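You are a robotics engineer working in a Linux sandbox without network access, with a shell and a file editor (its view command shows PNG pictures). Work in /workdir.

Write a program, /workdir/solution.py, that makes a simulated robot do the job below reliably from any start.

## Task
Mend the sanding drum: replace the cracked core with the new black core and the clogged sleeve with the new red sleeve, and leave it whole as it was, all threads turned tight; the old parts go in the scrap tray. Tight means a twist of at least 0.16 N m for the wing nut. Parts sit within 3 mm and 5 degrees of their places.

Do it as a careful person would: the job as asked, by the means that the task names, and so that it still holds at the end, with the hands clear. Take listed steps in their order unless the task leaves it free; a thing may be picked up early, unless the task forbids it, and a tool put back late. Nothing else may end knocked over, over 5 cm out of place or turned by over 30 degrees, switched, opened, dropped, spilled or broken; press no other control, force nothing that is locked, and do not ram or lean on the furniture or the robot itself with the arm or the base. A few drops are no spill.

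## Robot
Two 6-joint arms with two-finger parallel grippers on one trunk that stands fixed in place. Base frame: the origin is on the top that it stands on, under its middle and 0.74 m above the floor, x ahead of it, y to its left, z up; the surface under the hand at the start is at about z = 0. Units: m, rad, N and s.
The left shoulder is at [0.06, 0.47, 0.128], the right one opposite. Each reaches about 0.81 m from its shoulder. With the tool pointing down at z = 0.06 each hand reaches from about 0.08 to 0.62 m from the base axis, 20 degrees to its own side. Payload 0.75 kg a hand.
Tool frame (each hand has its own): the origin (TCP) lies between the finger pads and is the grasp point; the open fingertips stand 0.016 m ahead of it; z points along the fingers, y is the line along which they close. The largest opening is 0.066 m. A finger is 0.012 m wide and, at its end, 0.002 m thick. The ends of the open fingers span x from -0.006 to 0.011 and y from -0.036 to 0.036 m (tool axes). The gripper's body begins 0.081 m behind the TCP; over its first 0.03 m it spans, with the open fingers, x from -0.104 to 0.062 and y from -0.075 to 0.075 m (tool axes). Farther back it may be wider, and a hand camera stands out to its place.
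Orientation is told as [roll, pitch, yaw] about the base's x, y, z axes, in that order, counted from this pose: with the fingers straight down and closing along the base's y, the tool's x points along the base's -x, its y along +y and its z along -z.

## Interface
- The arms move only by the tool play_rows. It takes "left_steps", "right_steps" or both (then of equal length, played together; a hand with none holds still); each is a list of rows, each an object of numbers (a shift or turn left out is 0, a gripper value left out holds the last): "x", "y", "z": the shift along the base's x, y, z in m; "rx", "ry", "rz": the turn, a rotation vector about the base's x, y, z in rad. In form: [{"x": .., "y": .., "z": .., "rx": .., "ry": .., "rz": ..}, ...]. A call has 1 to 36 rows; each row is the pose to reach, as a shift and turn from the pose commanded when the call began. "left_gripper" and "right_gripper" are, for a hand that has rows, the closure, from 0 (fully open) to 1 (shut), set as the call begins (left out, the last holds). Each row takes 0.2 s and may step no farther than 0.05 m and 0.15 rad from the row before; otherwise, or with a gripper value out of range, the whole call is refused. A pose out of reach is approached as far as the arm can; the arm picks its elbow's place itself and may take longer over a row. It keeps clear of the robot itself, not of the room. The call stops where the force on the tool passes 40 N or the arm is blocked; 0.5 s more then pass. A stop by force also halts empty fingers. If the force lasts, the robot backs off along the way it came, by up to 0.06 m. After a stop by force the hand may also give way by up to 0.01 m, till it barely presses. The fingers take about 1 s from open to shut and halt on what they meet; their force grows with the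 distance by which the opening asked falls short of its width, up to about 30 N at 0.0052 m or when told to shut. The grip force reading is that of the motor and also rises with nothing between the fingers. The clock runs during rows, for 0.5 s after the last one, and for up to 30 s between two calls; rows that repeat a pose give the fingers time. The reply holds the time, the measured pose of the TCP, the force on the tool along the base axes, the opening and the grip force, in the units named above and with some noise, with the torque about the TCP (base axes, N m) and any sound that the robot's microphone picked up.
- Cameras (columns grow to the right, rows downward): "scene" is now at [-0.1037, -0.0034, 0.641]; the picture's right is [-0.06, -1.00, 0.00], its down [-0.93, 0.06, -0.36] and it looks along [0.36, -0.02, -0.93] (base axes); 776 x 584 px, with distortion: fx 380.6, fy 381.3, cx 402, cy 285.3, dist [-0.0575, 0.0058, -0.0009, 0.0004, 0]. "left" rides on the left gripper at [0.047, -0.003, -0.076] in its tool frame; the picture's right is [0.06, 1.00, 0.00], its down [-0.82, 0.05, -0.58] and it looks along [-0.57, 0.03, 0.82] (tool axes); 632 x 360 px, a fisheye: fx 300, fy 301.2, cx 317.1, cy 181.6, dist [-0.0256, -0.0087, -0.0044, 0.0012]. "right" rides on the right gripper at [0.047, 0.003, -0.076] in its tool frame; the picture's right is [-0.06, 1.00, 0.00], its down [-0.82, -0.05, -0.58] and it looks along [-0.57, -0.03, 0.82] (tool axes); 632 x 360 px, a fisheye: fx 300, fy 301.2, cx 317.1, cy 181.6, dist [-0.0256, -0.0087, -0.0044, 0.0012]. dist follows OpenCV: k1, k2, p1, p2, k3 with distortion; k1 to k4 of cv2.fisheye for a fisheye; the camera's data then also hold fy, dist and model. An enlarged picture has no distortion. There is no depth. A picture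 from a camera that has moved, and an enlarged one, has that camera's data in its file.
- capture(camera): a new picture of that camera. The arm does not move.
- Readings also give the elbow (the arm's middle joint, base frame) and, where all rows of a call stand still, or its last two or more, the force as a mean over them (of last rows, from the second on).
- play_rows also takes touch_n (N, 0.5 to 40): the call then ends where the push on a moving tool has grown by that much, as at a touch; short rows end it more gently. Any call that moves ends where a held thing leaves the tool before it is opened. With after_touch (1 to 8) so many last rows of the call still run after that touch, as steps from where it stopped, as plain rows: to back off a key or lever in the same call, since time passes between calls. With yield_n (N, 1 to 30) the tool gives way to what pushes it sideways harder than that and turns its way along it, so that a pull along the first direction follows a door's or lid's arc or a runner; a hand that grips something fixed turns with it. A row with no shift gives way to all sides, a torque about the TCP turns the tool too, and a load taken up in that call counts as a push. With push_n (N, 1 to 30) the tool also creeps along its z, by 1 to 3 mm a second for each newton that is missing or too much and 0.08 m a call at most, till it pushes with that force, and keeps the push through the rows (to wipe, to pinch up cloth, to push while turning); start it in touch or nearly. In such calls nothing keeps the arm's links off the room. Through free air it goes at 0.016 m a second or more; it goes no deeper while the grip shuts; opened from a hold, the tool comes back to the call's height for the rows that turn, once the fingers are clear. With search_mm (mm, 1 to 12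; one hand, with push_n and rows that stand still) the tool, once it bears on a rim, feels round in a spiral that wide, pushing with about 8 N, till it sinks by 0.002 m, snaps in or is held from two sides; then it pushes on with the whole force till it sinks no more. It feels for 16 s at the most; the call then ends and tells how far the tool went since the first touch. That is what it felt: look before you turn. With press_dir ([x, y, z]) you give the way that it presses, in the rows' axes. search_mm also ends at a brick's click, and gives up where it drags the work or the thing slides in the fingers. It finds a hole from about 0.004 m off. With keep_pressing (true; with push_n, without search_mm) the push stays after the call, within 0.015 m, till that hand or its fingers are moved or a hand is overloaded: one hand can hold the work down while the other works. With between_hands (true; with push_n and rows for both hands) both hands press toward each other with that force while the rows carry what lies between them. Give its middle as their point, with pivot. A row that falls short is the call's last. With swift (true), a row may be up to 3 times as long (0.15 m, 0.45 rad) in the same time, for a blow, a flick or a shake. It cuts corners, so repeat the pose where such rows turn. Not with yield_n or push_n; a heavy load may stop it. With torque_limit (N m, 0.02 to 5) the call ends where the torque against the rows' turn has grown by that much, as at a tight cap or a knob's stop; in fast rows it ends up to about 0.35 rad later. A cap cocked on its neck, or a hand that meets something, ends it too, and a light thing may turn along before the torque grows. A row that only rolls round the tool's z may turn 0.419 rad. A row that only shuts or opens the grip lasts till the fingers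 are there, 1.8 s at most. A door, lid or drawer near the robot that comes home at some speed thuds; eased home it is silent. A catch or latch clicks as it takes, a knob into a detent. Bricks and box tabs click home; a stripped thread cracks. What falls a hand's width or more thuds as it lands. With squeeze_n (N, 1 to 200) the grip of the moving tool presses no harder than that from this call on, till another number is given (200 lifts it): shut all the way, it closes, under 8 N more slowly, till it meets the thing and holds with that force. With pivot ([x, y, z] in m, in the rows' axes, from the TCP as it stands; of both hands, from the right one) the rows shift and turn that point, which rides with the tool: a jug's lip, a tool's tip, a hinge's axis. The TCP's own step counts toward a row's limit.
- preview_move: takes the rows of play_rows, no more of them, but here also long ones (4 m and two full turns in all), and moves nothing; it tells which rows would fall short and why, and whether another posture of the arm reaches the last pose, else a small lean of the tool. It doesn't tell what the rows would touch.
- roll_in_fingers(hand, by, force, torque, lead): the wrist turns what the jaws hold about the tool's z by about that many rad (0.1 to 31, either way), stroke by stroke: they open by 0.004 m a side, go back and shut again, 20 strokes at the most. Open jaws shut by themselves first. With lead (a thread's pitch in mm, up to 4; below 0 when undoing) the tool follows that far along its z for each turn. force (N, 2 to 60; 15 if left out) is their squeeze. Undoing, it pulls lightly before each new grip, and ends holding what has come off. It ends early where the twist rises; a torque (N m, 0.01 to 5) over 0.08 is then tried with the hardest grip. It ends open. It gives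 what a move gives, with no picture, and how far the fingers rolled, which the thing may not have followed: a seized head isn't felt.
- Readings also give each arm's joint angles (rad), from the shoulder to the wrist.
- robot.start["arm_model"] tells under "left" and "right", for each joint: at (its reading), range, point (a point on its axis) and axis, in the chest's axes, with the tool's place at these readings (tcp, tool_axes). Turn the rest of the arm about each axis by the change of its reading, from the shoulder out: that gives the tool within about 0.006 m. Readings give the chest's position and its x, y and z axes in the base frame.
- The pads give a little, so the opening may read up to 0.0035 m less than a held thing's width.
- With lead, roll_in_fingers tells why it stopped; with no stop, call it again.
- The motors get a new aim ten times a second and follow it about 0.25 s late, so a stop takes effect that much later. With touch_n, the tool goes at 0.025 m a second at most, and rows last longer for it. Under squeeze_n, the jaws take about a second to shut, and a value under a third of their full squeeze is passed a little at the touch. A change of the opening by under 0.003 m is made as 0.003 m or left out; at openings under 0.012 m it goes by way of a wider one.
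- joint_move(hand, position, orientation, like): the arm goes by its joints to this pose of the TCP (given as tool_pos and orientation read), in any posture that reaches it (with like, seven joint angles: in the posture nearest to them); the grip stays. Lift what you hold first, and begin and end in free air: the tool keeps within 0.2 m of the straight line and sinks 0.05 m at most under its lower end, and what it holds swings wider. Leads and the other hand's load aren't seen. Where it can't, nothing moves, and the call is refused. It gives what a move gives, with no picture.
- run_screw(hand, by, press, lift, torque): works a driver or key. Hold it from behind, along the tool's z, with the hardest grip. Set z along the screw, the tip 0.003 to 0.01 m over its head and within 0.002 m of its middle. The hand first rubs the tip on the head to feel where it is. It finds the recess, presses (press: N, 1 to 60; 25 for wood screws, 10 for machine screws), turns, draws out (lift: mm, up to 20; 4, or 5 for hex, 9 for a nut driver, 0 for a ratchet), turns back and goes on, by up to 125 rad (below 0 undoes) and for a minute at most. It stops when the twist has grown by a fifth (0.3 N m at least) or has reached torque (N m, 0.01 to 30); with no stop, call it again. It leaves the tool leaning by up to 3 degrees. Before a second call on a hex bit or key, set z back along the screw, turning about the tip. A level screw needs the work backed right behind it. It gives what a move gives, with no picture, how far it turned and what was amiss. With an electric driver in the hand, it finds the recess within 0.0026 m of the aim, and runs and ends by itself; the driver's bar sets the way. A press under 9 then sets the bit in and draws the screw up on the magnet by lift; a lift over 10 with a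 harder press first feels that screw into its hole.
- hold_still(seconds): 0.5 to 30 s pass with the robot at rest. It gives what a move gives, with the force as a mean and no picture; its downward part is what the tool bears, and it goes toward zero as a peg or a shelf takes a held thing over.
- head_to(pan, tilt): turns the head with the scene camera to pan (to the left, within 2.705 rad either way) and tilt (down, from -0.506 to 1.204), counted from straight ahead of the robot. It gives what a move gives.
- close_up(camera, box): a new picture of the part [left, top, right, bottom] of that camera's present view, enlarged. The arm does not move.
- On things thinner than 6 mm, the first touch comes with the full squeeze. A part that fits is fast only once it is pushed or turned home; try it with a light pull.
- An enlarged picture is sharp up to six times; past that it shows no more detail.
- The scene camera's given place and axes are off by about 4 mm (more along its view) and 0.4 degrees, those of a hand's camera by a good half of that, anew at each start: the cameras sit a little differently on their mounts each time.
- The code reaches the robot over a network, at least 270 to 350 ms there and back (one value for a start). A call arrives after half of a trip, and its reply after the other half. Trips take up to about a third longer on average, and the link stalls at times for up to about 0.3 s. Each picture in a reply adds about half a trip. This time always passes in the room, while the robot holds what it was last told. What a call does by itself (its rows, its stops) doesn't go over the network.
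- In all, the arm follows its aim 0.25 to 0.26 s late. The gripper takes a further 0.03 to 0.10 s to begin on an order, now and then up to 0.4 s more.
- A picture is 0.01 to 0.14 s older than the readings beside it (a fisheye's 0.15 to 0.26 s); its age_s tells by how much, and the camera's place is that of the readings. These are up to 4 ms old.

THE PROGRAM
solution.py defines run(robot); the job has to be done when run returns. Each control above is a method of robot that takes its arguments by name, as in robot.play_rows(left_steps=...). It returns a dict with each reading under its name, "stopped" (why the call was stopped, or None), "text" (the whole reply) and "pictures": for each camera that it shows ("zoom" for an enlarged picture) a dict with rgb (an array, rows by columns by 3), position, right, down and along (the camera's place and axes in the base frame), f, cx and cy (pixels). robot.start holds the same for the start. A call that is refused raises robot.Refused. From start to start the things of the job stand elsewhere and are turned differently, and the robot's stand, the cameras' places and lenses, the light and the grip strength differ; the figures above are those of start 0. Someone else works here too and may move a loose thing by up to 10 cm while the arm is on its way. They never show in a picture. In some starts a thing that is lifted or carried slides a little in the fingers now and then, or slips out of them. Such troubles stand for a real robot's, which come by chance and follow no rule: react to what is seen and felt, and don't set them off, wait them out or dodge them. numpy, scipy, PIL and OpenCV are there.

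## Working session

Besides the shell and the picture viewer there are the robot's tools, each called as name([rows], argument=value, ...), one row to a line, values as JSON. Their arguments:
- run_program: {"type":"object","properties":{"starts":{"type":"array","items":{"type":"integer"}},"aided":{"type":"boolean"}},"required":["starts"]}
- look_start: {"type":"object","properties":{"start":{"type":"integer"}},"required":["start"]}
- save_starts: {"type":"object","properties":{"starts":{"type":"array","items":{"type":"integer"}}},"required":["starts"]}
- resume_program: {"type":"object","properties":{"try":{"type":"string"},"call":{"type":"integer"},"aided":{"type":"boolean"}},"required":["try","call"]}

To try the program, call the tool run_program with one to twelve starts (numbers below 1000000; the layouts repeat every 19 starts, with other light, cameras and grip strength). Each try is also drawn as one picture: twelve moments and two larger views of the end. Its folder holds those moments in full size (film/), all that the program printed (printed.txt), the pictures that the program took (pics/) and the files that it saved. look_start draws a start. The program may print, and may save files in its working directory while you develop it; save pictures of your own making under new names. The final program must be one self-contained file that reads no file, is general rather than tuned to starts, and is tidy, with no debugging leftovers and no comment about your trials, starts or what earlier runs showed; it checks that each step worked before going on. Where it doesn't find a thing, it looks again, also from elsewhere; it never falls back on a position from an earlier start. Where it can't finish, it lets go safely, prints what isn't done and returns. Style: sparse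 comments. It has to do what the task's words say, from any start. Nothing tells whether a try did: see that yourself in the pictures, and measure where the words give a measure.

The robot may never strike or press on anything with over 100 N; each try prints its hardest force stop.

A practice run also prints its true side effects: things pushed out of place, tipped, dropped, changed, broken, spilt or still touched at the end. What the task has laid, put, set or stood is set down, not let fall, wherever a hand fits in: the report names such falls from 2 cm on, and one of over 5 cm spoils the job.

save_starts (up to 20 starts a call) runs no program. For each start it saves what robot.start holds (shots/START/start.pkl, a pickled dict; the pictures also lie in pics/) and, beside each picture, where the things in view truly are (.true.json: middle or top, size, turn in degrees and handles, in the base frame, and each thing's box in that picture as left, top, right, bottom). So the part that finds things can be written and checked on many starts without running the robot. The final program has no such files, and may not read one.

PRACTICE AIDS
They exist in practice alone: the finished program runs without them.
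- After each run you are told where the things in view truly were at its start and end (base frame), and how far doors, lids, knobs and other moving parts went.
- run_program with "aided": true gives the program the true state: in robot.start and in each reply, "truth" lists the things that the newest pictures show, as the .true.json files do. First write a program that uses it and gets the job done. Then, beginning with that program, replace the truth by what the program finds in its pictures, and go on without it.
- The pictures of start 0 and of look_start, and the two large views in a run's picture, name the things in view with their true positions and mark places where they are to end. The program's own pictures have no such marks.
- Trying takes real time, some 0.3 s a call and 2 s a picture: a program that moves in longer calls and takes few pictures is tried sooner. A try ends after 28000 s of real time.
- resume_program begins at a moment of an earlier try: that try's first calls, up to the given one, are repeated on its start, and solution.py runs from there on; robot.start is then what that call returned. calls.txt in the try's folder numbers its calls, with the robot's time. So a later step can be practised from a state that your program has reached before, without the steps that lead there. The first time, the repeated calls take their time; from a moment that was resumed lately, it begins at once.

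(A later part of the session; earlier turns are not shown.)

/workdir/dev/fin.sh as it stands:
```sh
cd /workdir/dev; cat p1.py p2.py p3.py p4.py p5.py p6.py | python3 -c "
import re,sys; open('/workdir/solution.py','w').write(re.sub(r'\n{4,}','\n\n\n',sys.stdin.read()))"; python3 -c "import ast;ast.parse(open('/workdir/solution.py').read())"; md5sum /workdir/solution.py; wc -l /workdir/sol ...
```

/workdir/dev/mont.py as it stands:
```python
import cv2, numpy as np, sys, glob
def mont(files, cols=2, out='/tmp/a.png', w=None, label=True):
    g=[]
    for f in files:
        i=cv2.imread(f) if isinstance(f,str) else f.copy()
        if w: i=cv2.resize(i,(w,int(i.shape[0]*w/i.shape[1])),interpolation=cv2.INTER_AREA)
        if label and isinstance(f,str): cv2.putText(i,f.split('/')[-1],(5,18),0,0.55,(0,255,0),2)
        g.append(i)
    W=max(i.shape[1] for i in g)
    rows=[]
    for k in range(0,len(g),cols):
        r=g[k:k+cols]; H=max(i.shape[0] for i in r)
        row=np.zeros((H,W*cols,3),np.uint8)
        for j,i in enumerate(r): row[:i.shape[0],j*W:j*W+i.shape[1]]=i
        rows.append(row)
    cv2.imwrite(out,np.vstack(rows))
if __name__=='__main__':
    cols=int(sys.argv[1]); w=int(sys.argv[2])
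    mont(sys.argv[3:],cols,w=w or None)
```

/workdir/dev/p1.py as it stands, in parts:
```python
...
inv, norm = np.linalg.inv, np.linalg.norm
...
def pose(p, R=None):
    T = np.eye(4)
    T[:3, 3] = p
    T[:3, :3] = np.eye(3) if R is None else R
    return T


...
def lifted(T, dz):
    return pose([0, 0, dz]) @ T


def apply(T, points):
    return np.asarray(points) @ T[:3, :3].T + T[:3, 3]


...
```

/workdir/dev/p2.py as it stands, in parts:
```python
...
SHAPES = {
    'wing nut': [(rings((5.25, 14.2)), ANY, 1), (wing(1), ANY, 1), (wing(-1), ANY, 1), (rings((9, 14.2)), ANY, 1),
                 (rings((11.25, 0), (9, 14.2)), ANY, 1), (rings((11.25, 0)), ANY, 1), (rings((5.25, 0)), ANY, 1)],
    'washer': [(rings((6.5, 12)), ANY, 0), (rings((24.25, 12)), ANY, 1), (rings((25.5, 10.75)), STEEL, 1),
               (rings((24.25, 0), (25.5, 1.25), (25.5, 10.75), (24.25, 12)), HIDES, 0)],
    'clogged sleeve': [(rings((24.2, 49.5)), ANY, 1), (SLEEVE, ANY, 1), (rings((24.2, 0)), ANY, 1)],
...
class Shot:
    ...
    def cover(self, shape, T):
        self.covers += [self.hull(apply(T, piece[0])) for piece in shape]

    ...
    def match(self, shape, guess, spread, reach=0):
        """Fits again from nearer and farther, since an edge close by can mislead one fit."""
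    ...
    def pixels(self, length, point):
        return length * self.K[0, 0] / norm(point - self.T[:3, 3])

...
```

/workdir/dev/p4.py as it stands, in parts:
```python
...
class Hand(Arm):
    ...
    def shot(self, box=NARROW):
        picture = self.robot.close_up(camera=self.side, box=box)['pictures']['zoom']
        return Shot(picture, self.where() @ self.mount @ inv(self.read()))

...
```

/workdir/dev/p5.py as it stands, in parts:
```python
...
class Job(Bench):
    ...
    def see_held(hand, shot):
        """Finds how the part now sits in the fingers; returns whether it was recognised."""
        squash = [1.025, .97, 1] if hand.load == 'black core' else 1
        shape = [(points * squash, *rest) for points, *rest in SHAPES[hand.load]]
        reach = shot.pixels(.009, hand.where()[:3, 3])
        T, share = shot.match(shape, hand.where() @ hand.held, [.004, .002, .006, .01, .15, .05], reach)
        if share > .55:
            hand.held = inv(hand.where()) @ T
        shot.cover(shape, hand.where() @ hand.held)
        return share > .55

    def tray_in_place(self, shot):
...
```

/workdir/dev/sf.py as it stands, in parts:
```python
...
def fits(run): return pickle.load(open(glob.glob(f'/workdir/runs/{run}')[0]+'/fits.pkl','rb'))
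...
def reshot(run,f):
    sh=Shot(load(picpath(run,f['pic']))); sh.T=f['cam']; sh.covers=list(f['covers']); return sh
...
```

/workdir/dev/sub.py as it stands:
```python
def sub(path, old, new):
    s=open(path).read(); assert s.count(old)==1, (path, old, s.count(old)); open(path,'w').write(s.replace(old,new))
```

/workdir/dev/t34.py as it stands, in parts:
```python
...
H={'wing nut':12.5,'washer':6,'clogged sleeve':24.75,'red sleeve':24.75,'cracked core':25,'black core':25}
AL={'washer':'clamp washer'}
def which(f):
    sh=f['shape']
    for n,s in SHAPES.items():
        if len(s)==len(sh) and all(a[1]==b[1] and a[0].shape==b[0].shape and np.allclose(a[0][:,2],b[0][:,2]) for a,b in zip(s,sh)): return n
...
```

```bash
cd /workdir/dev; cat > /tmp/ed.py <<'EOF'
import sys; sys.path.insert(0,'/workdir/dev')
from sub import sub
sub('p5.py','''        """Finds how the part now sits in the fingers; returns whether it was recognised."""
        squash = [1.025, .97, 1] if hand.load == 'black core' else 1
        shape = [(points * squash, *rest) for points, *rest in SHAPES[hand.load]]
        reach = shot.pixels(.009, hand.where()[:3, 3])
        T, share = shot.match(shape, hand.where() @ hand.held, [.004, .002, .006, .01, .15, .05], reach)
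        if share > .55:
            hand.held = inv(hand.where()) @ T
        shot.cover(shape, hand.where() @ hand.held)
        return share > .55
''','''        """Finds how the part now sits in the fingers; returns whether it is still held well."""
        squash = [1.025, .97, 1] if hand.load == 'black core' else 1
        shape = [(points * squash, *rest) for points, *rest in SHAPES[hand.load]]
        before, reach = hand.where() @ hand.held, shot.pixels(.009, hand.where()[:3, 3])
        now, least = before, .55
        for slide in 0, .015, .03:
            T, share = shot.match(shape, lifted(before, -slide), [.004, .002, .006, .01, .15, .05], reach)
            if share > least:
                now, least = T, share + .1
            if share > .85:
                break
        hand.held = inv(hand.where()) @ now
        shot.cover(shape, now)
        return now is not before and before[2, 3] - now[2, 3] < .009
''')
EOF
python3 /tmp/ed.py
cat > t35.py <<'EOF'
from t34 import *
class H0:
    def __init__(s,n,g): s.load=n; s.g=g; s.held=pose([0,0,-H[n]/1000-.005]); s.w=g@inv(s.held)
    def where(s): return s.w
def two(run):
    out=[]
    try: F=fits(run)
    except Exception: return out
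    for f in F:
        if f['who']!='see_held:match' or not f['truth']: continue
        n=which(f); t=[o for o in f['truth'] if o['name']==AL.get(n,n) and 'centre' in o]
        if n is None or not t: continue
        try: sh=reshot(run,f)
        except Exception: continue
        h=H0(n,f['guess']); ok=Job.see_held(h,sh); T=h.w@h.held
        c=np.array(t[0]['centre'])*1000
        out.append((run,f['pic'],n,ok,f['q'],(T[2,3]-f['guess'][2,3])*1000,apply(T,[0,0,H[n]/1000])*1000-c,apply(f['T'],[0,0,H[n]/1000])*1000-c))
    return out
if __name__=='__main__':
    runs=[p.split('/')[-1] for p in sorted(glob.glob('/workdir/runs/0[34]*')) if int(p.split('/')[-1][:3])>=30]
    with Pool(2) as P: R=sum(P.map(two,runs,1),[])
    print(len(R), 'dz percentiles of ok', np.percentile([r[5] for r in R if r[3]],[0,1,5,50,95,99,100]))
    for r in R:
        if not r[3] or norm(r[6]-r[7])>2 or r[5]<-5: print(*r[:4],'q%.2f dz%.1f'%r[4:6],r[6].round(),r[7].round())
EOF
OMP_NUM_THREADS=1 python3 t35.py
```

```text
476 dz percentiles of ok [-6.4115 -4.1041 -2.0798 -0.059   1.784   3.1319 11.5264]
033_start69 167 clogged sleeve False q0.67 dz-13.3 [ 0.  2. -1.] [ 2.  2. 20.]
033_start78 1870 cracked core True q0.98 dz-5.9 [ 2. -4.  1.] [ 3. -4.  1.]
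033_start78 2260 cracked core False q0.46 dz-17.8 [ 3. -4. -1.] [ 3. -3. 19.]
033_start78 2269 cracked core False q0.61 dz-17.4 [ 2. -4. -1.] [ 6.  4. 21.]
033_start78 2278 cracked core False q0.69 dz-21.0 [ 3. -4. -1.] [ 7.  5. 28.]
040_start78 324 cracked core False q0.38 dz-22.4 [ 2. -5.  0.] [ -0. -11.  24.]
040_start78 333 cracked core False q0.40 dz-21.8 [ 2. -4. -1.] [ 2. -4. 22.]
040_start78 342 cracked core False q0.67 dz-21.0 [ 4. -5. -1.] [ 9.  2. 26.]
040_start78 351 cracked core False q0.33 dz-24.0 [ 2. -4. -0.] [ 1.  5. 24.]
040_start78 360 cracked core False q0.62 dz-23.0 [ 1. -4. -1.] [ 5.  9. 21.]
040_start78 487 cracked core False q0.59 dz-19.9 [ 1. -4. -2.] [ 4.  9. 22.]
041_start81 152 clogged sleeve True q0.91 dz2.3 [5. 0. 1.] [ 5.  1. -1.]
046_start124 151 clogged sleeve True q1.00 dz0.5 [ 2.  3. -1.] [ 2.  1. -4.]
046_start128 218 black core False q0.31 dz-20.8 [-1. -3. -2.] [-4. -2. 15.]
046_start128 221 black core False q0.42 dz-21.2 [-2. -2. -4.] [-2.  1. 18.]
046_start128 230 black core False q0.55 dz-20.8 [ 1. -2. -2.] [ 1. -2. 11.]
046_start128 239 black core False q0.51 dz-22.4 [-3. -3. -4.] [-3. -3. 12.]
046_start128 248 black core False q0.35 dz-21.9 [-0. -2. -4.] [-0. -2. 15.]
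046_start128 257 black core False q0.63 dz-20.9 [-2. -3. -3.] [-2. -3. 10.]
046_start128 317 red sleeve True q0.86 dz-6.4 [-1. -3. -2.] [-1. -3. -2.]
```

```bash
cd /workdir/dev; python3 t7.py 0 7 2>&1 | tail -8 | cut -c1-200; sh fin.sh; cp ../solution.py old/final_047.py; diff old/final_045.py ../solution.py; python3 -m pyflakes ../solution.py 2>&1 | head; awk 'length>130' ../solution.py | wc -l
```

```text
0 [20 -1]  | r t0.00 2.2 -2.0 [ 9 -9] | r t0.00 -0.0 0.2 [ 25 -13] | r t0.00 -0.0 0.2 | r t0.00 -0.0 -0.0 | l t0.00 0.0 -0.5 | l t0.00 0.0 -0.5 | r t0.00 0.2 0.0 | r t0.00 -2.0 0.0 6s
7 [26  9]  | l t0.00 1.4 0.0 [11 15] | l t0.00 0.0 0.0 [11 27] | r t0.35 -0.0 -0.3 | r t0.35 -0.0 -0.3 | l t0.00 0.0 0.0 | l t0.00 0.0 -0.0 | l t0.00 0.0 0.0 | l t0.00 0.0 0.0 11s
091c9b9af2333b0e7b221ae0d41c9b59  /workdir/solution.py
1404 /workdir/solution.py
1228c1228
<         """Finds how the part now sits in the fingers; returns whether it was recognised."""
---
>         """Finds how the part now sits in the fingers; returns whether it is still held well."""
1231,1236c1231,1241
<         reach = shot.pixels(.009, hand.where()[:3, 3])
<         T, share = shot.match(shape, hand.where() @ hand.held, [.004, .002, .006, .01, .15, .05], reach)
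<         if share > .55:
<             hand.held = inv(hand.where()) @ T
<         shot.cover(shape, hand.where() @ hand.held)
<         return share > .55
---
>         before, reach = hand.where() @ hand.held, shot.pixels(.009, hand.where()[:3, 3])
>         now, least = before, .55
>         for slide in 0, .015, .03:
>             T, share = shot.match(shape, lifted(before, -slide), [.004, .002, .006, .01, .15, .05], reach)
>             if share > least:
>                 now, least = T, share + .1
>             if share > .85:
>                 break
>         hand.held = inv(hand.where()) @ now
>         shot.cover(shape, now)
>         return now is not before and before[2, 3] - now[2, 3] < .009
python3.13: No module named pyflakes
0
```

run_program(starts=[129,130,131,132,133,134,135,136,137,138,139,140], aided=false)

```text
start 129: the program ran to its end; ended at 446 s after 227 calls; force stops 0; side effects: none; picture: runs/047_start129/film.png
truly, at the start (base frame, m): guide wheel middle [0.2, 0.09, 0.068], turned -90.0 degrees; black core middle [0.085, 0.151, 0.025], turned -11.0 degrees; red sleeve middle [0.102, 0.263, 0.025], turned 56.0 degrees; clamp washer middle [0.2, 0.09, 0.13], turned -90.0 degrees; wing nut middle [0.2, 0.09, 0.149], turned -90.0 degrees; clogged sleeve middle [0.2, 0.09, 0.099], turned -90.0 degrees; scrap tray top [0.141, -0.205, 0.004], turned -115.0 degrees; leaflet middle [0.461, 0.185, 0.133], turned -74.0 degrees; scrap tray middle [0.141, -0.205, 0.018], turned -115.0 degrees
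truly, at the end (base frame, m): guide wheel middle [0.2, 0.09, 0.068], turned -90.0 degrees; black core middle [0.085, 0.151, 0.025], turned -11.0 degrees; red sleeve middle [0.102, 0.263, 0.025], turned 56.0 degrees; clamp washer middle [0.2, 0.093, 0.154], turned -88.0 degrees; wing nut middle [0.229, 0.252, 0.012], turned 40.0 degrees; cracked core middle [0.2, 0.09, 0.099], turned -90.0 degrees; clogged sleeve middle [0.2, 0.09, 0.099], turned -90.0 degrees; scrap tray top [0.141, -0.205, 0.004], turned -115.0 degrees; oil can middle [0.53, 0.621, 0.093], turned -62.0 degrees; leaflet middle [0.461, 0.185, 0.133], turned -74.0 degrees; scrap tray middle [0.141, -0.205, 0.018], turned -115.0 degrees
Trying again: the washer has left the fingers.
Stopped, as the washer was not found. Not done: take off the washer; scrap the clogged sleeve; scrap the cracked core; put on the black core; put on the red sleeve; put on the washer; put on the wing nut; tighten the wing nut; check the scrap tray; clear the hands.

start 130: the program ran to its end; ended at 786 s after 392 calls; force stops 0; side effects: none; picture: runs/047_start130/film.png
truly, at the start (base frame, m): guide wheel middle [0.3, 0.09, 0.068], turned -90.0 degrees; black core middle [0.332, 0.208, 0.025], turned -118.0 degrees; red sleeve middle [0.04, 0.267, 0.025], turned 79.0 degrees; clamp washer middle [0.3, 0.09, 0.13], turned -90.0 degrees; wing nut middle [0.3, 0.09, 0.149], turned -90.0 degrees; clogged sleeve middle [0.3, 0.09, 0.099], turned -90.0 degrees; scrap tray top [0.338, -0.187, 0.004], turned -65.0 degrees; leaflet middle [0.566, 0.225, 0.133], turned -102.0 degrees; scrap tray middle [0.338, -0.187, 0.018], turned -65.0 degrees
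truly, at the end (base frame, m): guide wheel middle [0.3, 0.09, 0.068], turned -90.0 degrees; black core middle [0.3, 0.09, 0.099], turned -135.0 degrees; red sleeve middle [0.299, 0.09, 0.099], turned 111.0 degrees; clamp washer middle [0.3, 0.09, 0.13], turned -90.0 degrees; wing nut middle [0.3, 0.09, 0.149], turned 33.0 degrees; cracked core middle [0.355, -0.221, 0.029], turned -46.0 degrees; clogged sleeve middle [0.327, -0.153, 0.029], turned -93.0 degrees; scrap tray top [0.339, -0.187, 0.004], turned -65.0 degrees; scrap tray middle [0.339, -0.187, 0.018], turned -65.0 degrees; leaflet middle [0.566, 0.225, 0.133], turned -102.0 degrees
The sanding drum is mended.

start 131: the program ran to its end; ended at 778 s after 389 calls; force stops 0; side effects: none; picture: runs/047_start131/film.png
truly, at the start (base frame, m): guide wheel middle [0.3, 0.09, 0.068], turned -90.0 degrees; black core middle [0.304, 0.226, 0.025], turned 105.0 degrees; red sleeve middle [0.094, 0.195, 0.025], turned -30.0 degrees; clamp washer middle [0.3, 0.09, 0.13], turned -90.0 degrees; wing nut middle [0.3, 0.09, 0.149], turned -90.0 degrees; clogged sleeve middle [0.3, 0.09, 0.099], turned -90.0 degrees; scrap tray top [0.219, -0.255, 0.004], turned -96.0 degrees; scrap tray middle [0.219, -0.255, 0.018], turned -96.0 degrees; leaflet middle [0.575, 0.08, 0.133], turned -82.0 degrees
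truly, at the end (base frame, m): guide wheel middle [0.301, 0.09, 0.068], turned -91.0 degrees; black core middle [0.3, 0.09, 0.099], turned 92.0 degrees; red sleeve middle [0.3, 0.09, 0.099], turned -5.0 degrees; clamp washer middle [0.3, 0.09, 0.13], turned -90.0 degrees; wing nut middle [0.3, 0.09, 0.149], turned 35.0 degrees; cracked core middle [0.215, -0.292, 0.029], turned -70.0 degrees; clogged sleeve middle [0.227, -0.216, 0.029], turned -101.0 degrees; scrap tray top [0.221, -0.252, 0.004], turned -96.0 degrees; scrap tray middle [0.221, -0.252, 0.018], turned -96.0 degrees
The sanding drum is mended.

start 132: the program ran to its end; ended at 776 s after 382 calls; force stops 0; side effects: none; picture: runs/047_start132/film.png
truly, at the start (base frame, m): guide wheel middle [0.3, 0.09, 0.068], turned -90.0 degrees; black core middle [0.219, 0.196, 0.025], turned 176.0 degrees; red sleeve middle [0.308, 0.283, 0.025], turned 82.0 degrees; clamp washer middle [0.3, 0.09, 0.13], turned -90.0 degrees; wing nut middle [0.3, 0.09, 0.149], turned -90.0 degrees; clogged sleeve middle [0.3, 0.09, 0.099], turned -90.0 degrees; scrap tray top [0.272, -0.207, 0.004], turned -79.0 degrees; scrap tray middle [0.272, -0.207, 0.018], turned -79.0 degrees
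truly, at the end (base frame, m): guide wheel middle [0.301, 0.09, 0.068], turned -89.0 degrees; black core middle [0.3, 0.089, 0.099], turned -152.0 degrees; red sleeve middle [0.3, 0.089, 0.099], turned 63.0 degrees; clamp washer middle [0.3, 0.09, 0.13], turned -90.0 degrees; wing nut middle [0.3, 0.09, 0.149], turned 35.0 degrees; cracked core middle [0.28, -0.242, 0.029], turned -57.0 degrees; clogged sleeve middle [0.268, -0.172, 0.029], turned -102.0 degrees; scrap tray top [0.273, -0.206, 0.004], turned -80.0 degrees; scrap tray middle [0.273, -0.206, 0.018], turned -80.0 degrees
The sanding drum is mended.

start 133: the program ran to its end; ended at 817 s after 406 calls; force stops 0; side effects: none; picture: runs/047_start133/film.png
truly, at the start (base frame, m): guide wheel middle [0.2, -0.01, 0.068], turned -90.0 degrees; black core middle [0.18, 0.303, 0.025], turned 166.0 degrees; red sleeve middle [0.007, 0.253, 0.025], turned -158.0 degrees; clamp washer middle [0.2, -0.01, 0.13], turned -90.0 degrees; wing nut middle [0.2, -0.01, 0.149], turned -90.0 degrees; clogged sleeve middle [0.2, -0.01, 0.099], turned -90.0 degrees; scrap tray top [0.161, -0.278, 0.004], turned -99.0 degrees; scrap tray middle [0.161, -0.278, 0.018], turned -99.0 degrees; oil can middle [0.53, 0.52, 0.093], turned -60.0 degrees; leaflet middle [0.416, -0.065, 0.133], turned -84.0 degrees
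truly, at the end (base frame, m): guide wheel middle [0.199, -0.01, 0.068], turned -91.0 degrees; black core middle [0.2, -0.01, 0.099], turned 105.0 degrees; red sleeve middle [0.201, -0.011, 0.099], turned 172.0 degrees; clamp washer middle [0.2, -0.01, 0.13], turned -18.0 degrees; wing nut middle [0.2, -0.01, 0.149], turned -177.0 degrees; cracked core middle [0.158, -0.312, 0.029], turned -105.0 degrees; clogged sleeve middle [0.167, -0.241, 0.029], turned -84.0 degrees; scrap tray top [0.161, -0.278, 0.004], turned -99.0 degrees; oil can middle [0.53, 0.52, 0.093], turned -60.0 degrees; scrap tray middle [0.161, -0.278, 0.018], turned -99.0 degrees
Trying again: the washer has left the fingers.
Trying again: the black core is not where it was.
The sanding drum is mended.

start 134: the program ran to its end; ended at 754 s after 393 calls; force stops 0; side effects: none; picture: runs/047_start134/film.png
truly, at the start (base frame, m): guide wheel middle [0.3, 0.09, 0.068], turned -90.0 degrees; black core middle [0.197, 0.394, 0.025], turned 142.0 degrees; red sleeve middle [0.212, 0.269, 0.025], turned 114.0 degrees; clamp washer middle [0.3, 0.09, 0.13], turned -90.0 degrees; wing nut middle [0.3, 0.09, 0.149], turned -90.0 degrees; clogged sleeve middle [0.3, 0.09, 0.099], turned -90.0 degrees; scrap tray top [0.167, -0.215, 0.004], turned -93.0 degrees; oil can middle [0.63, 0.62, 0.093], turned -60.0 degrees; scrap tray middle [0.167, -0.215, 0.018], turned -93.0 degrees
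truly, at the end (base frame, m): guide wheel middle [0.3, 0.09, 0.068], turned -90.0 degrees; black core middle [0.3, 0.09, 0.099], turned 115.0 degrees; red sleeve middle [0.3, 0.09, 0.099], turned 109.0 degrees; clamp washer middle [0.3, 0.09, 0.13], turned -90.0 degrees; wing nut middle [0.3, 0.09, 0.149], turned 32.0 degrees; cracked core middle [0.164, -0.253, 0.029], turned -64.0 degrees; clogged sleeve middle [0.171, -0.18, 0.029], turned -73.0 degrees; scrap tray top [0.167, -0.214, 0.004], turned -93.0 degrees; scrap tray middle [0.167, -0.214, 0.018], turned -93.0 degrees
The sanding drum is mended.

start 135: the program ran to its end; ended at 828 s after 395 calls; force stops 0; side effects: none; picture: runs/047_start135/film.png
truly, at the start (base frame, m): guide wheel middle [0.3, 0.09, 0.068], turned -90.0 degrees; black core middle [0.406, 0.124, 0.025], turned -120.0 degrees; red sleeve middle [0.32, 0.251, 0.025], turned -37.0 degrees; clamp washer middle [0.3, 0.09, 0.13], turned -90.0 degrees; wing nut middle [0.3, 0.09, 0.149], turned -90.0 degrees; clogged sleeve middle [0.3, 0.09, 0.099], turned -90.0 degrees; scrap tray top [0.368, -0.098, 0.004], turned -62.0 degrees; leaflet middle [0.622, 0.151, 0.133], turned -89.0 degrees; scrap tray middle [0.368, -0.098, 0.018], turned -62.0 degrees
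truly, at the end (base frame, m): guide wheel middle [0.3, 0.09, 0.068], turned -90.0 degrees; black core middle [0.3, 0.09, 0.099], turned -162.0 degrees; red sleeve middle [0.3, 0.09, 0.099], turned -54.0 degrees; clamp washer middle [0.3, 0.09, 0.13], turned -89.0 degrees; wing nut middle [0.3, 0.09, 0.149], turned -149.0 degrees; cracked core middle [0.387, -0.132, 0.029], turned -40.0 degrees; clogged sleeve middle [0.352, -0.065, 0.029], turned -94.0 degrees; scrap tray top [0.369, -0.098, 0.004], turned -62.0 degrees
The sanding drum is mended.

start 136: the program ran to its end; ended at 798 s after 394 calls; force stops 0; side effects: none; picture: runs/047_start136/film.png
truly, at the start (base frame, m): guide wheel middle [0.15, 0.09, 0.068], turned -90.0 degrees; black core middle [0.201, 0.234, 0.025], turned -144.0 degrees; red sleeve middle [0.046, 0.127, 0.025], turned 147.0 degrees; clamp washer middle [0.15, 0.09, 0.13], turned -90.0 degrees; wing nut middle [0.15, 0.09, 0.149], turned -90.0 degrees; clogged sleeve middle [0.15, 0.09, 0.099], turned -90.0 degrees; scrap tray top [0.186, -0.256, 0.004], turned -60.0 degrees; leaflet middle [0.434, 0.216, 0.133], turned -84.0 degrees; oil can middle [0.48, 0.62, 0.093], turned -60.0 degrees; scrap tray middle [0.186, -0.256, 0.018], turned -60.0 degrees
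truly, at the end (base frame, m): guide wheel middle [0.15, 0.089, 0.068], turned -90.0 degrees; black core middle [0.15, 0.09, 0.099], turned -162.0 degrees; red sleeve middle [0.151, 0.09, 0.099], turned 134.0 degrees; clamp washer middle [0.15, 0.09, 0.13], turned -90.0 degrees; wing nut middle [0.15, 0.09, 0.149], turned 18.0 degrees; cracked core middle [0.206, -0.288, 0.029], turned -79.0 degrees; clogged sleeve middle [0.172, -0.225, 0.029], turned -105.0 degrees; scrap tray top [0.187, -0.255, 0.004], turned -60.0 degrees; oil can middle [0.48, 0.62, 0.093], turned -60.0 degrees; leaflet middle [0.434, 0.216, 0.133], turned -84.0 degrees; scrap tray middle [0.187, -0.255, 0.018], turned -60.0 degrees
Trying again: the wing nut is not where it was.
The sanding drum is mended.

start 137: the program ran to its end; ended at 813 s after 384 calls; force stops 0; side effects: none; picture: runs/047_start137/film.png
truly, at the start (base frame, m): guide wheel middle [0.2, 0.09, 0.068], turned -90.0 degrees; black core middle [0.005, 0.248, 0.025], turned 39.0 degrees; red sleeve middle [0.092, 0.104, 0.025], turned 59.0 degrees; clamp washer middle [0.2, 0.09, 0.13], turned -90.0 degrees; wing nut middle [0.2, 0.09, 0.149], turned -90.0 degrees; cracked core middle [0.2, 0.09, 0.099], turned -90.0 degrees; clogged sleeve middle [0.2, 0.09, 0.099], turned -90.0 degrees; scrap tray top [0.259, -0.258, 0.004], turned -93.0 degrees; leaflet middle [0.411, 0.222, 0.133], turned -82.0 degrees; scrap tray middle [0.259, -0.258, 0.018], turned -93.0 degrees; oil can middle [0.53, 0.62, 0.093], turned -60.0 degrees
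truly, at the end (base frame, m): guide wheel middle [0.2, 0.09, 0.068], turned -89.0 degrees; red sleeve middle [0.2, 0.09, 0.099], turned 87.0 degrees; clamp washer middle [0.2, 0.089, 0.13], turned -86.0 degrees; wing nut middle [0.2, 0.09, 0.149], turned 24.0 degrees; cracked core middle [0.256, -0.296, 0.029], turned -82.0 degrees; clogged sleeve middle [0.261, -0.222, 0.029], turned -116.0 degrees; scrap tray top [0.26, -0.256, 0.004], turned -93.0 degrees; leaflet middle [0.411, 0.222, 0.133], turned -82.0 degrees; scrap tray middle [0.26, -0.256, 0.018], turned -93.0 degrees; oil can middle [0.53, 0.62, 0.093], turned -60.0 degrees
The sanding drum is mended.

start 138: the program ran to its end; ended at 803 s after 404 calls; force stops 0; side effects: none; picture: runs/047_start138/film.png
truly, at the start (base frame, m): guide wheel middle [0.25, 0.04, 0.068], turned -90.0 degrees; black core middle [0.203, 0.162, 0.025], turned -24.0 degrees; red sleeve middle [0.352, 0.354, 0.025], turned 63.0 degrees; clamp washer middle [0.25, 0.04, 0.13], turned -90.0 degrees; wing nut middle [0.25, 0.04, 0.149], turned -90.0 degrees; clogged sleeve middle [0.25, 0.04, 0.099], turned -90.0 degrees; scrap tray top [0.178, -0.221, 0.004], turned -114.0 degrees; scrap tray middle [0.178, -0.221, 0.018], turned -114.0 degrees; leaflet middle [0.459, -0.08, 0.133], turned -81.0 degrees
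truly, at the end (base frame, m): guide wheel middle [0.25, 0.039, 0.068], turned -90.0 degrees; black core middle [0.25, 0.04, 0.099], turned -53.0 degrees; red sleeve middle [0.25, 0.04, 0.099], turned 19.0 degrees; clamp washer middle [0.25, 0.041, 0.13], turned -76.0 degrees; wing nut middle [0.25, 0.04, 0.149], turned -158.0 degrees; cracked core middle [0.164, -0.253, 0.029], turned -97.0 degrees; clogged sleeve middle [0.195, -0.184, 0.029], turned -96.0 degrees; scrap tray top [0.18, -0.218, 0.004], turned -115.0 degrees; oil can middle [0.58, 0.57, 0.093], turned -60.0 degrees; scrap tray middle [0.18, -0.218, 0.018], turned -115.0 degrees
Trying again: the washer is not where it was.
The sanding drum is mended.

start 139: the program ran to its end; ended at 769 s after 396 calls; force stops 0; side effects: none; picture: runs/047_start139/film.png
truly, at the start (base frame, m): guide wheel middle [0.25, -0.06, 0.068], turned -90.0 degrees; black core middle [0.344, -0.062, 0.025], turned 26.0 degrees; red sleeve middle [0.16, 0.272, 0.025], turned -118.0 degrees; clamp washer middle [0.25, -0.06, 0.13], turned -90.0 degrees; wing nut middle [0.25, -0.06, 0.149], turned -90.0 degrees; clogged sleeve middle [0.25, -0.06, 0.099], turned -90.0 degrees; scrap tray top [0.326, -0.33, 0.004], turned -82.0 degrees; oil can middle [0.58, 0.47, 0.093], turned -60.0 degrees; scrap tray middle [0.326, -0.33, 0.018], turned -82.0 degrees; leaflet middle [0.561, 0.006, 0.133], turned -90.0 degrees
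truly, at the end (base frame, m): guide wheel middle [0.251, -0.06, 0.068], turned -93.0 degrees; black core middle [0.25, -0.059, 0.099], turned 77.0 degrees; red sleeve middle [0.25, -0.06, 0.099], turned -115.0 degrees; clamp washer middle [0.25, -0.06, 0.13], turned -98.0 degrees; wing nut middle [0.25, -0.06, 0.149], turned 156.0 degrees; cracked core middle [0.329, -0.365, 0.029], turned -79.0 degrees; clogged sleeve middle [0.322, -0.298, 0.029], turned -62.0 degrees; scrap tray top [0.326, -0.33, 0.004], turned -82.0 degrees; scrap tray middle [0.326, -0.33, 0.018], turned -82.0 degrees; oil can middle [0.58, 0.47, 0.093], turned -60.0 degrees
Trying again: the washer has left the fingers.
The sanding drum is mended.

start 140: the program ran to its end; ended at 1021 s after 494 calls; force stops 0; side effects: none; picture: runs/047_start140/film.png
truly, at the start (base frame, m): guide wheel middle [0.25, 0.09, 0.068], turned -90.0 degrees; black core middle [0.321, 0.333, 0.025], turned -32.0 degrees; red sleeve middle [0.227, 0.25, 0.025], turned -161.0 degrees; clamp washer middle [0.25, 0.09, 0.13], turned -90.0 degrees; wing nut middle [0.25, 0.09, 0.149], turned -90.0 degrees; clogged sleeve middle [0.25, 0.09, 0.099], turned -90.0 degrees; scrap tray top [0.114, -0.188, 0.004], turned -118.0 degrees; oil can middle [0.58, 0.62, 0.093], turned -60.0 degrees; leaflet middle [0.533, 0.208, 0.133], turned -80.0 degrees
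truly, at the end (base frame, m): guide wheel middle [0.25, 0.09, 0.068], turned -89.0 degrees; black core middle [0.25, 0.09, 0.099], turned 74.0 degrees; red sleeve middle [0.25, 0.089, 0.099], turned -166.0 degrees; clamp washer middle [0.25, 0.09, 0.13], turned -85.0 degrees; wing nut middle [0.25, 0.09, 0.149], turned 29.0 degrees; cracked core middle [0.098, -0.22, 0.029], turned -85.0 degrees; clogged sleeve middle [0.131, -0.157, 0.029], turned -84.0 degrees; scrap tray top [0.114, -0.188, 0.004], turned -118.0 degrees; oil can middle [0.58, 0.62, 0.093], turned -60.0 degrees; leaflet middle [0.535, 0.209, 0.133], turned -79.0 degrees
Trying again: the washer has left the fingers.
Trying again: the black core has left the fingers.
The sanding drum is mended.
```

View /workdir/runs/047_start129/film.png

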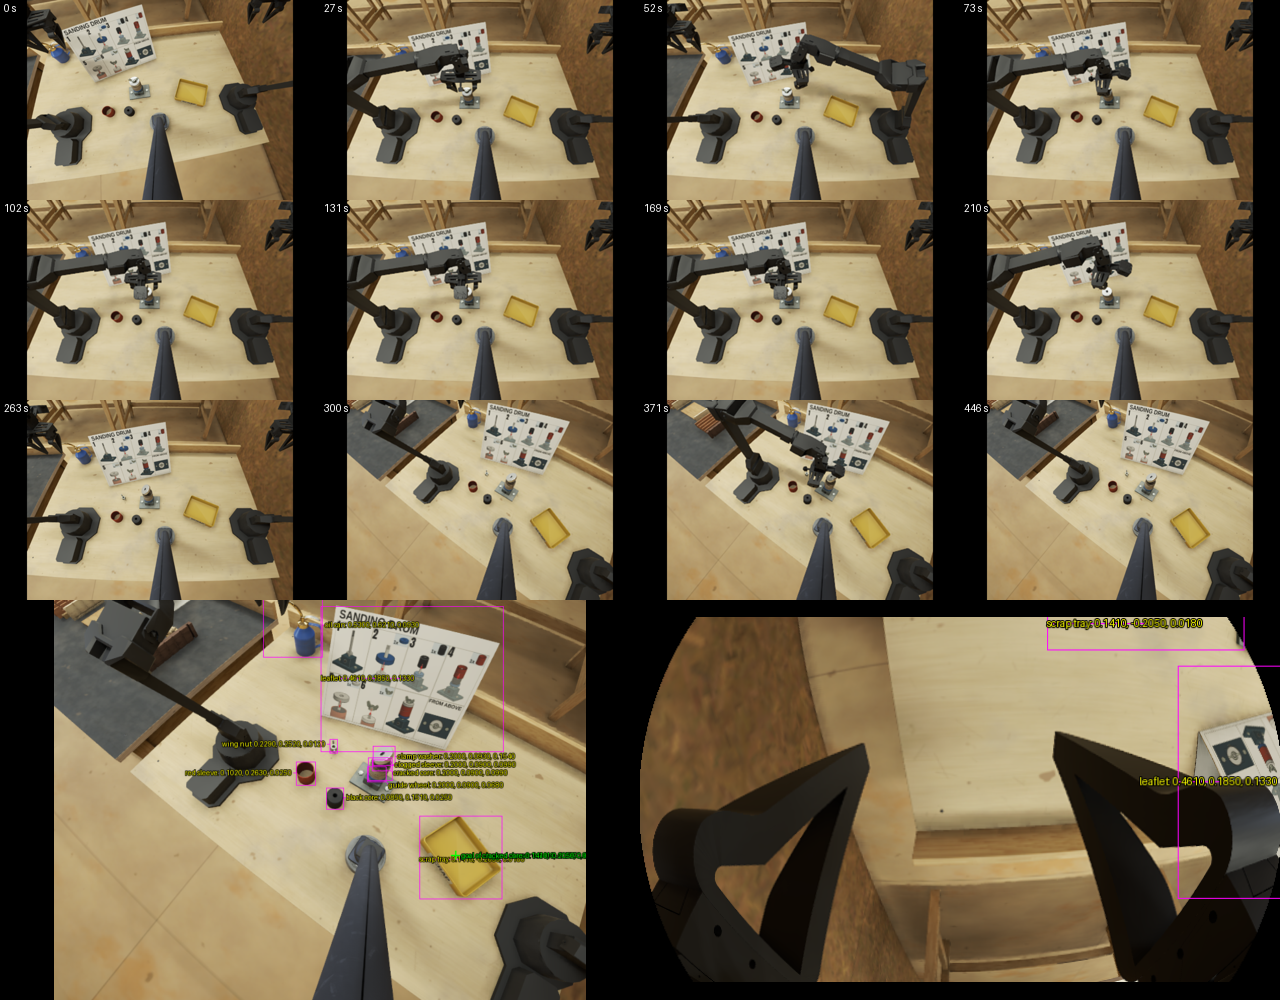

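```bash
cd /workdir/runs/047_start129; ls; ls pics | grep png | tr '\n' ' '; echo; sed -n 95,150p calls.txt | cut -c1-220
```

```text
calls.txt
film
film.png
pics
printed.txt
solution.py
000_left.png 000_right.png 000_scene.png 007_scene.png 008_zoom.png 011_zoom.png 013_zoom.png 016_zoom.png 018_zoom.png 019_zoom.png 024_zoom.png 026_zoom.png 030_zoom.png 034_zoom.png 038_zoom.png 093_zoom.png 098_zoom.png 113_zoom.png 124_zoom.png 130_zoom.png 144_zoom.png 147_scene.png 148_zoom.png 150_scene.png 151_zoom.png 152_zoom.png 153_zoom.png 154_zoom.png 155_zoom.png 156_zoom.png 157_zoom.png 158_zoom.png 160_zoom.png 161_zoom.png 163_zoom.png 164_zoom.png 166_zoom.png 167_zoom.png 168_zoom.png 169_zoom.png 170_zoom.png 171_zoom.png 176_zoom.png 181_zoom.png 182_zoom.png 183_zoom.png 185_zoom.png 186_zoom.png 187_zoom.png 188_zoom.png 189_zoom.png 190_zoom.png 191_zoom.png 196_zoom.png 197_zoom.png 198_zoom.png 199_zoom.png 201_zoom.png 202_zoom.png 203_zoom.png 204_zoom.png 205_zoom.png 206_zoom.png 211_zoom.png 212_zoom.png 214_zoom.png 215_zoom.png 216_zoom.png 217_zoom.png 218_zoom.png 220_zoom.png 221_zoom.png 222_zoom.png 226_zoom.png 227_zoom.png 228_zoom.png 229_zoom.png 233_zoom.png 234_zoom.png 235_zoom.png 236_zoom.png 237_zoom.png 238_zoom.png 241_zoom.png 242_zoom.png 243_zoom.png 244_zoom.png 245_zoom.png 248_zoom.png 252_zoom.png 253_zoom.png 254_zoom.png 255_zoom.png 256_zoom.png 257_zoom.png 258_zoom.png 260_zoom.png 261_zoom.png 263_zoom.png 
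95 226.9 s play_rows
96 228.5 s play_rows
97 228.9 s close_up
98 231.5 s play_rows
99 232.0 s preview_move
100 232.5 s preview_move
101 235.0 s play_rows
102 235.4 s close_up
103 237.3 s play_rows
104 238.6 s play_rows
105 240.3 s play_rows
106 242.0 s play_rows
107 244.0 s play_rows
108 245.2 s play_rows
109 247.2 s play_rows
110 250.4 s play_rows
111 251.7 s play_rows
112 253.3 s play_rows
113 254.4 s joint_move
114 255.9 s play_rows
115 256.2 s close_up
116 260.9 s play_rows
117 262.2 s head_to
118 262.6 s capture
119 264.4 s close_up
120 266.8 s head_to
121 267.2 s capture
122 268.9 s close_up
123 270.1 s close_up
124 271.1 s close_up
125 272.1 s close_up
126 273.2 s close_up
127 274.2 s close_up
128 275.1 s close_up
129 276.1 s close_up
130 280.5 s play_rows
131 280.9 s close_up
132 282.6 s close_up
133 283.4 s close_up
134 283.9 s close_up
135 287.2 s play_rows
136 287.6 s close_up
137 288.7 s close_up
138 289.8 s close_up
139 290.8 s close_up
140 291.9 s close_up
141 292.8 s close_up
142 296.1 s play_rows
143 299.7 s play_rows
144 305.1 s play_rows
145 305.4 s close_up
146 309.0 s play_rows
147 313.4 s play_rows
148 316.5 s play_rows
149 316.8 s close_up
150 318.4 s close_up
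```

```bash
cd /workdir/dev; cat > /tmp/m.py <<'EOF'
import sys; sys.path.insert(0,'/workdir/dev')
from mont import mont
import cv2
run=sys.argv[3]
ims=[]
for p in sys.argv[4:]:
    import glob
    f=glob.glob(f'/workdir/runs/{run}/pics/{int(p):03d}_*.png')[0]; im=cv2.imread(f); cv2.putText(im,p,(5,25),0,.8,(255,0,0),2); ims.append(im)
mont(ims,int(sys.argv[1]),w=int(sys.argv[2]))
EOF
python3 /tmp/m.py 3 480 047_start129 130 144 160 176 181 185; ls ../runs/047_start129/film; cat ../runs/047_start129/printed.txt
```

```text
00_0s.png
01_27s.png
02_52s.png
03_73s.png
04_102s.png
05_131s.png
06_169s.png
07_210s.png
08_263s.png
09_300s.png
10_371s.png
11_446s.png
Trying again: the washer has left the fingers.
Stopped, as the washer was not found. Not done: take off the washer; scrap the clogged sleeve; scrap the cracked core; put on the black core; put on the red sleeve; put on the washer; put on the wing nut; tighten the wing nut; check the scrap tray; clear the hands.
```

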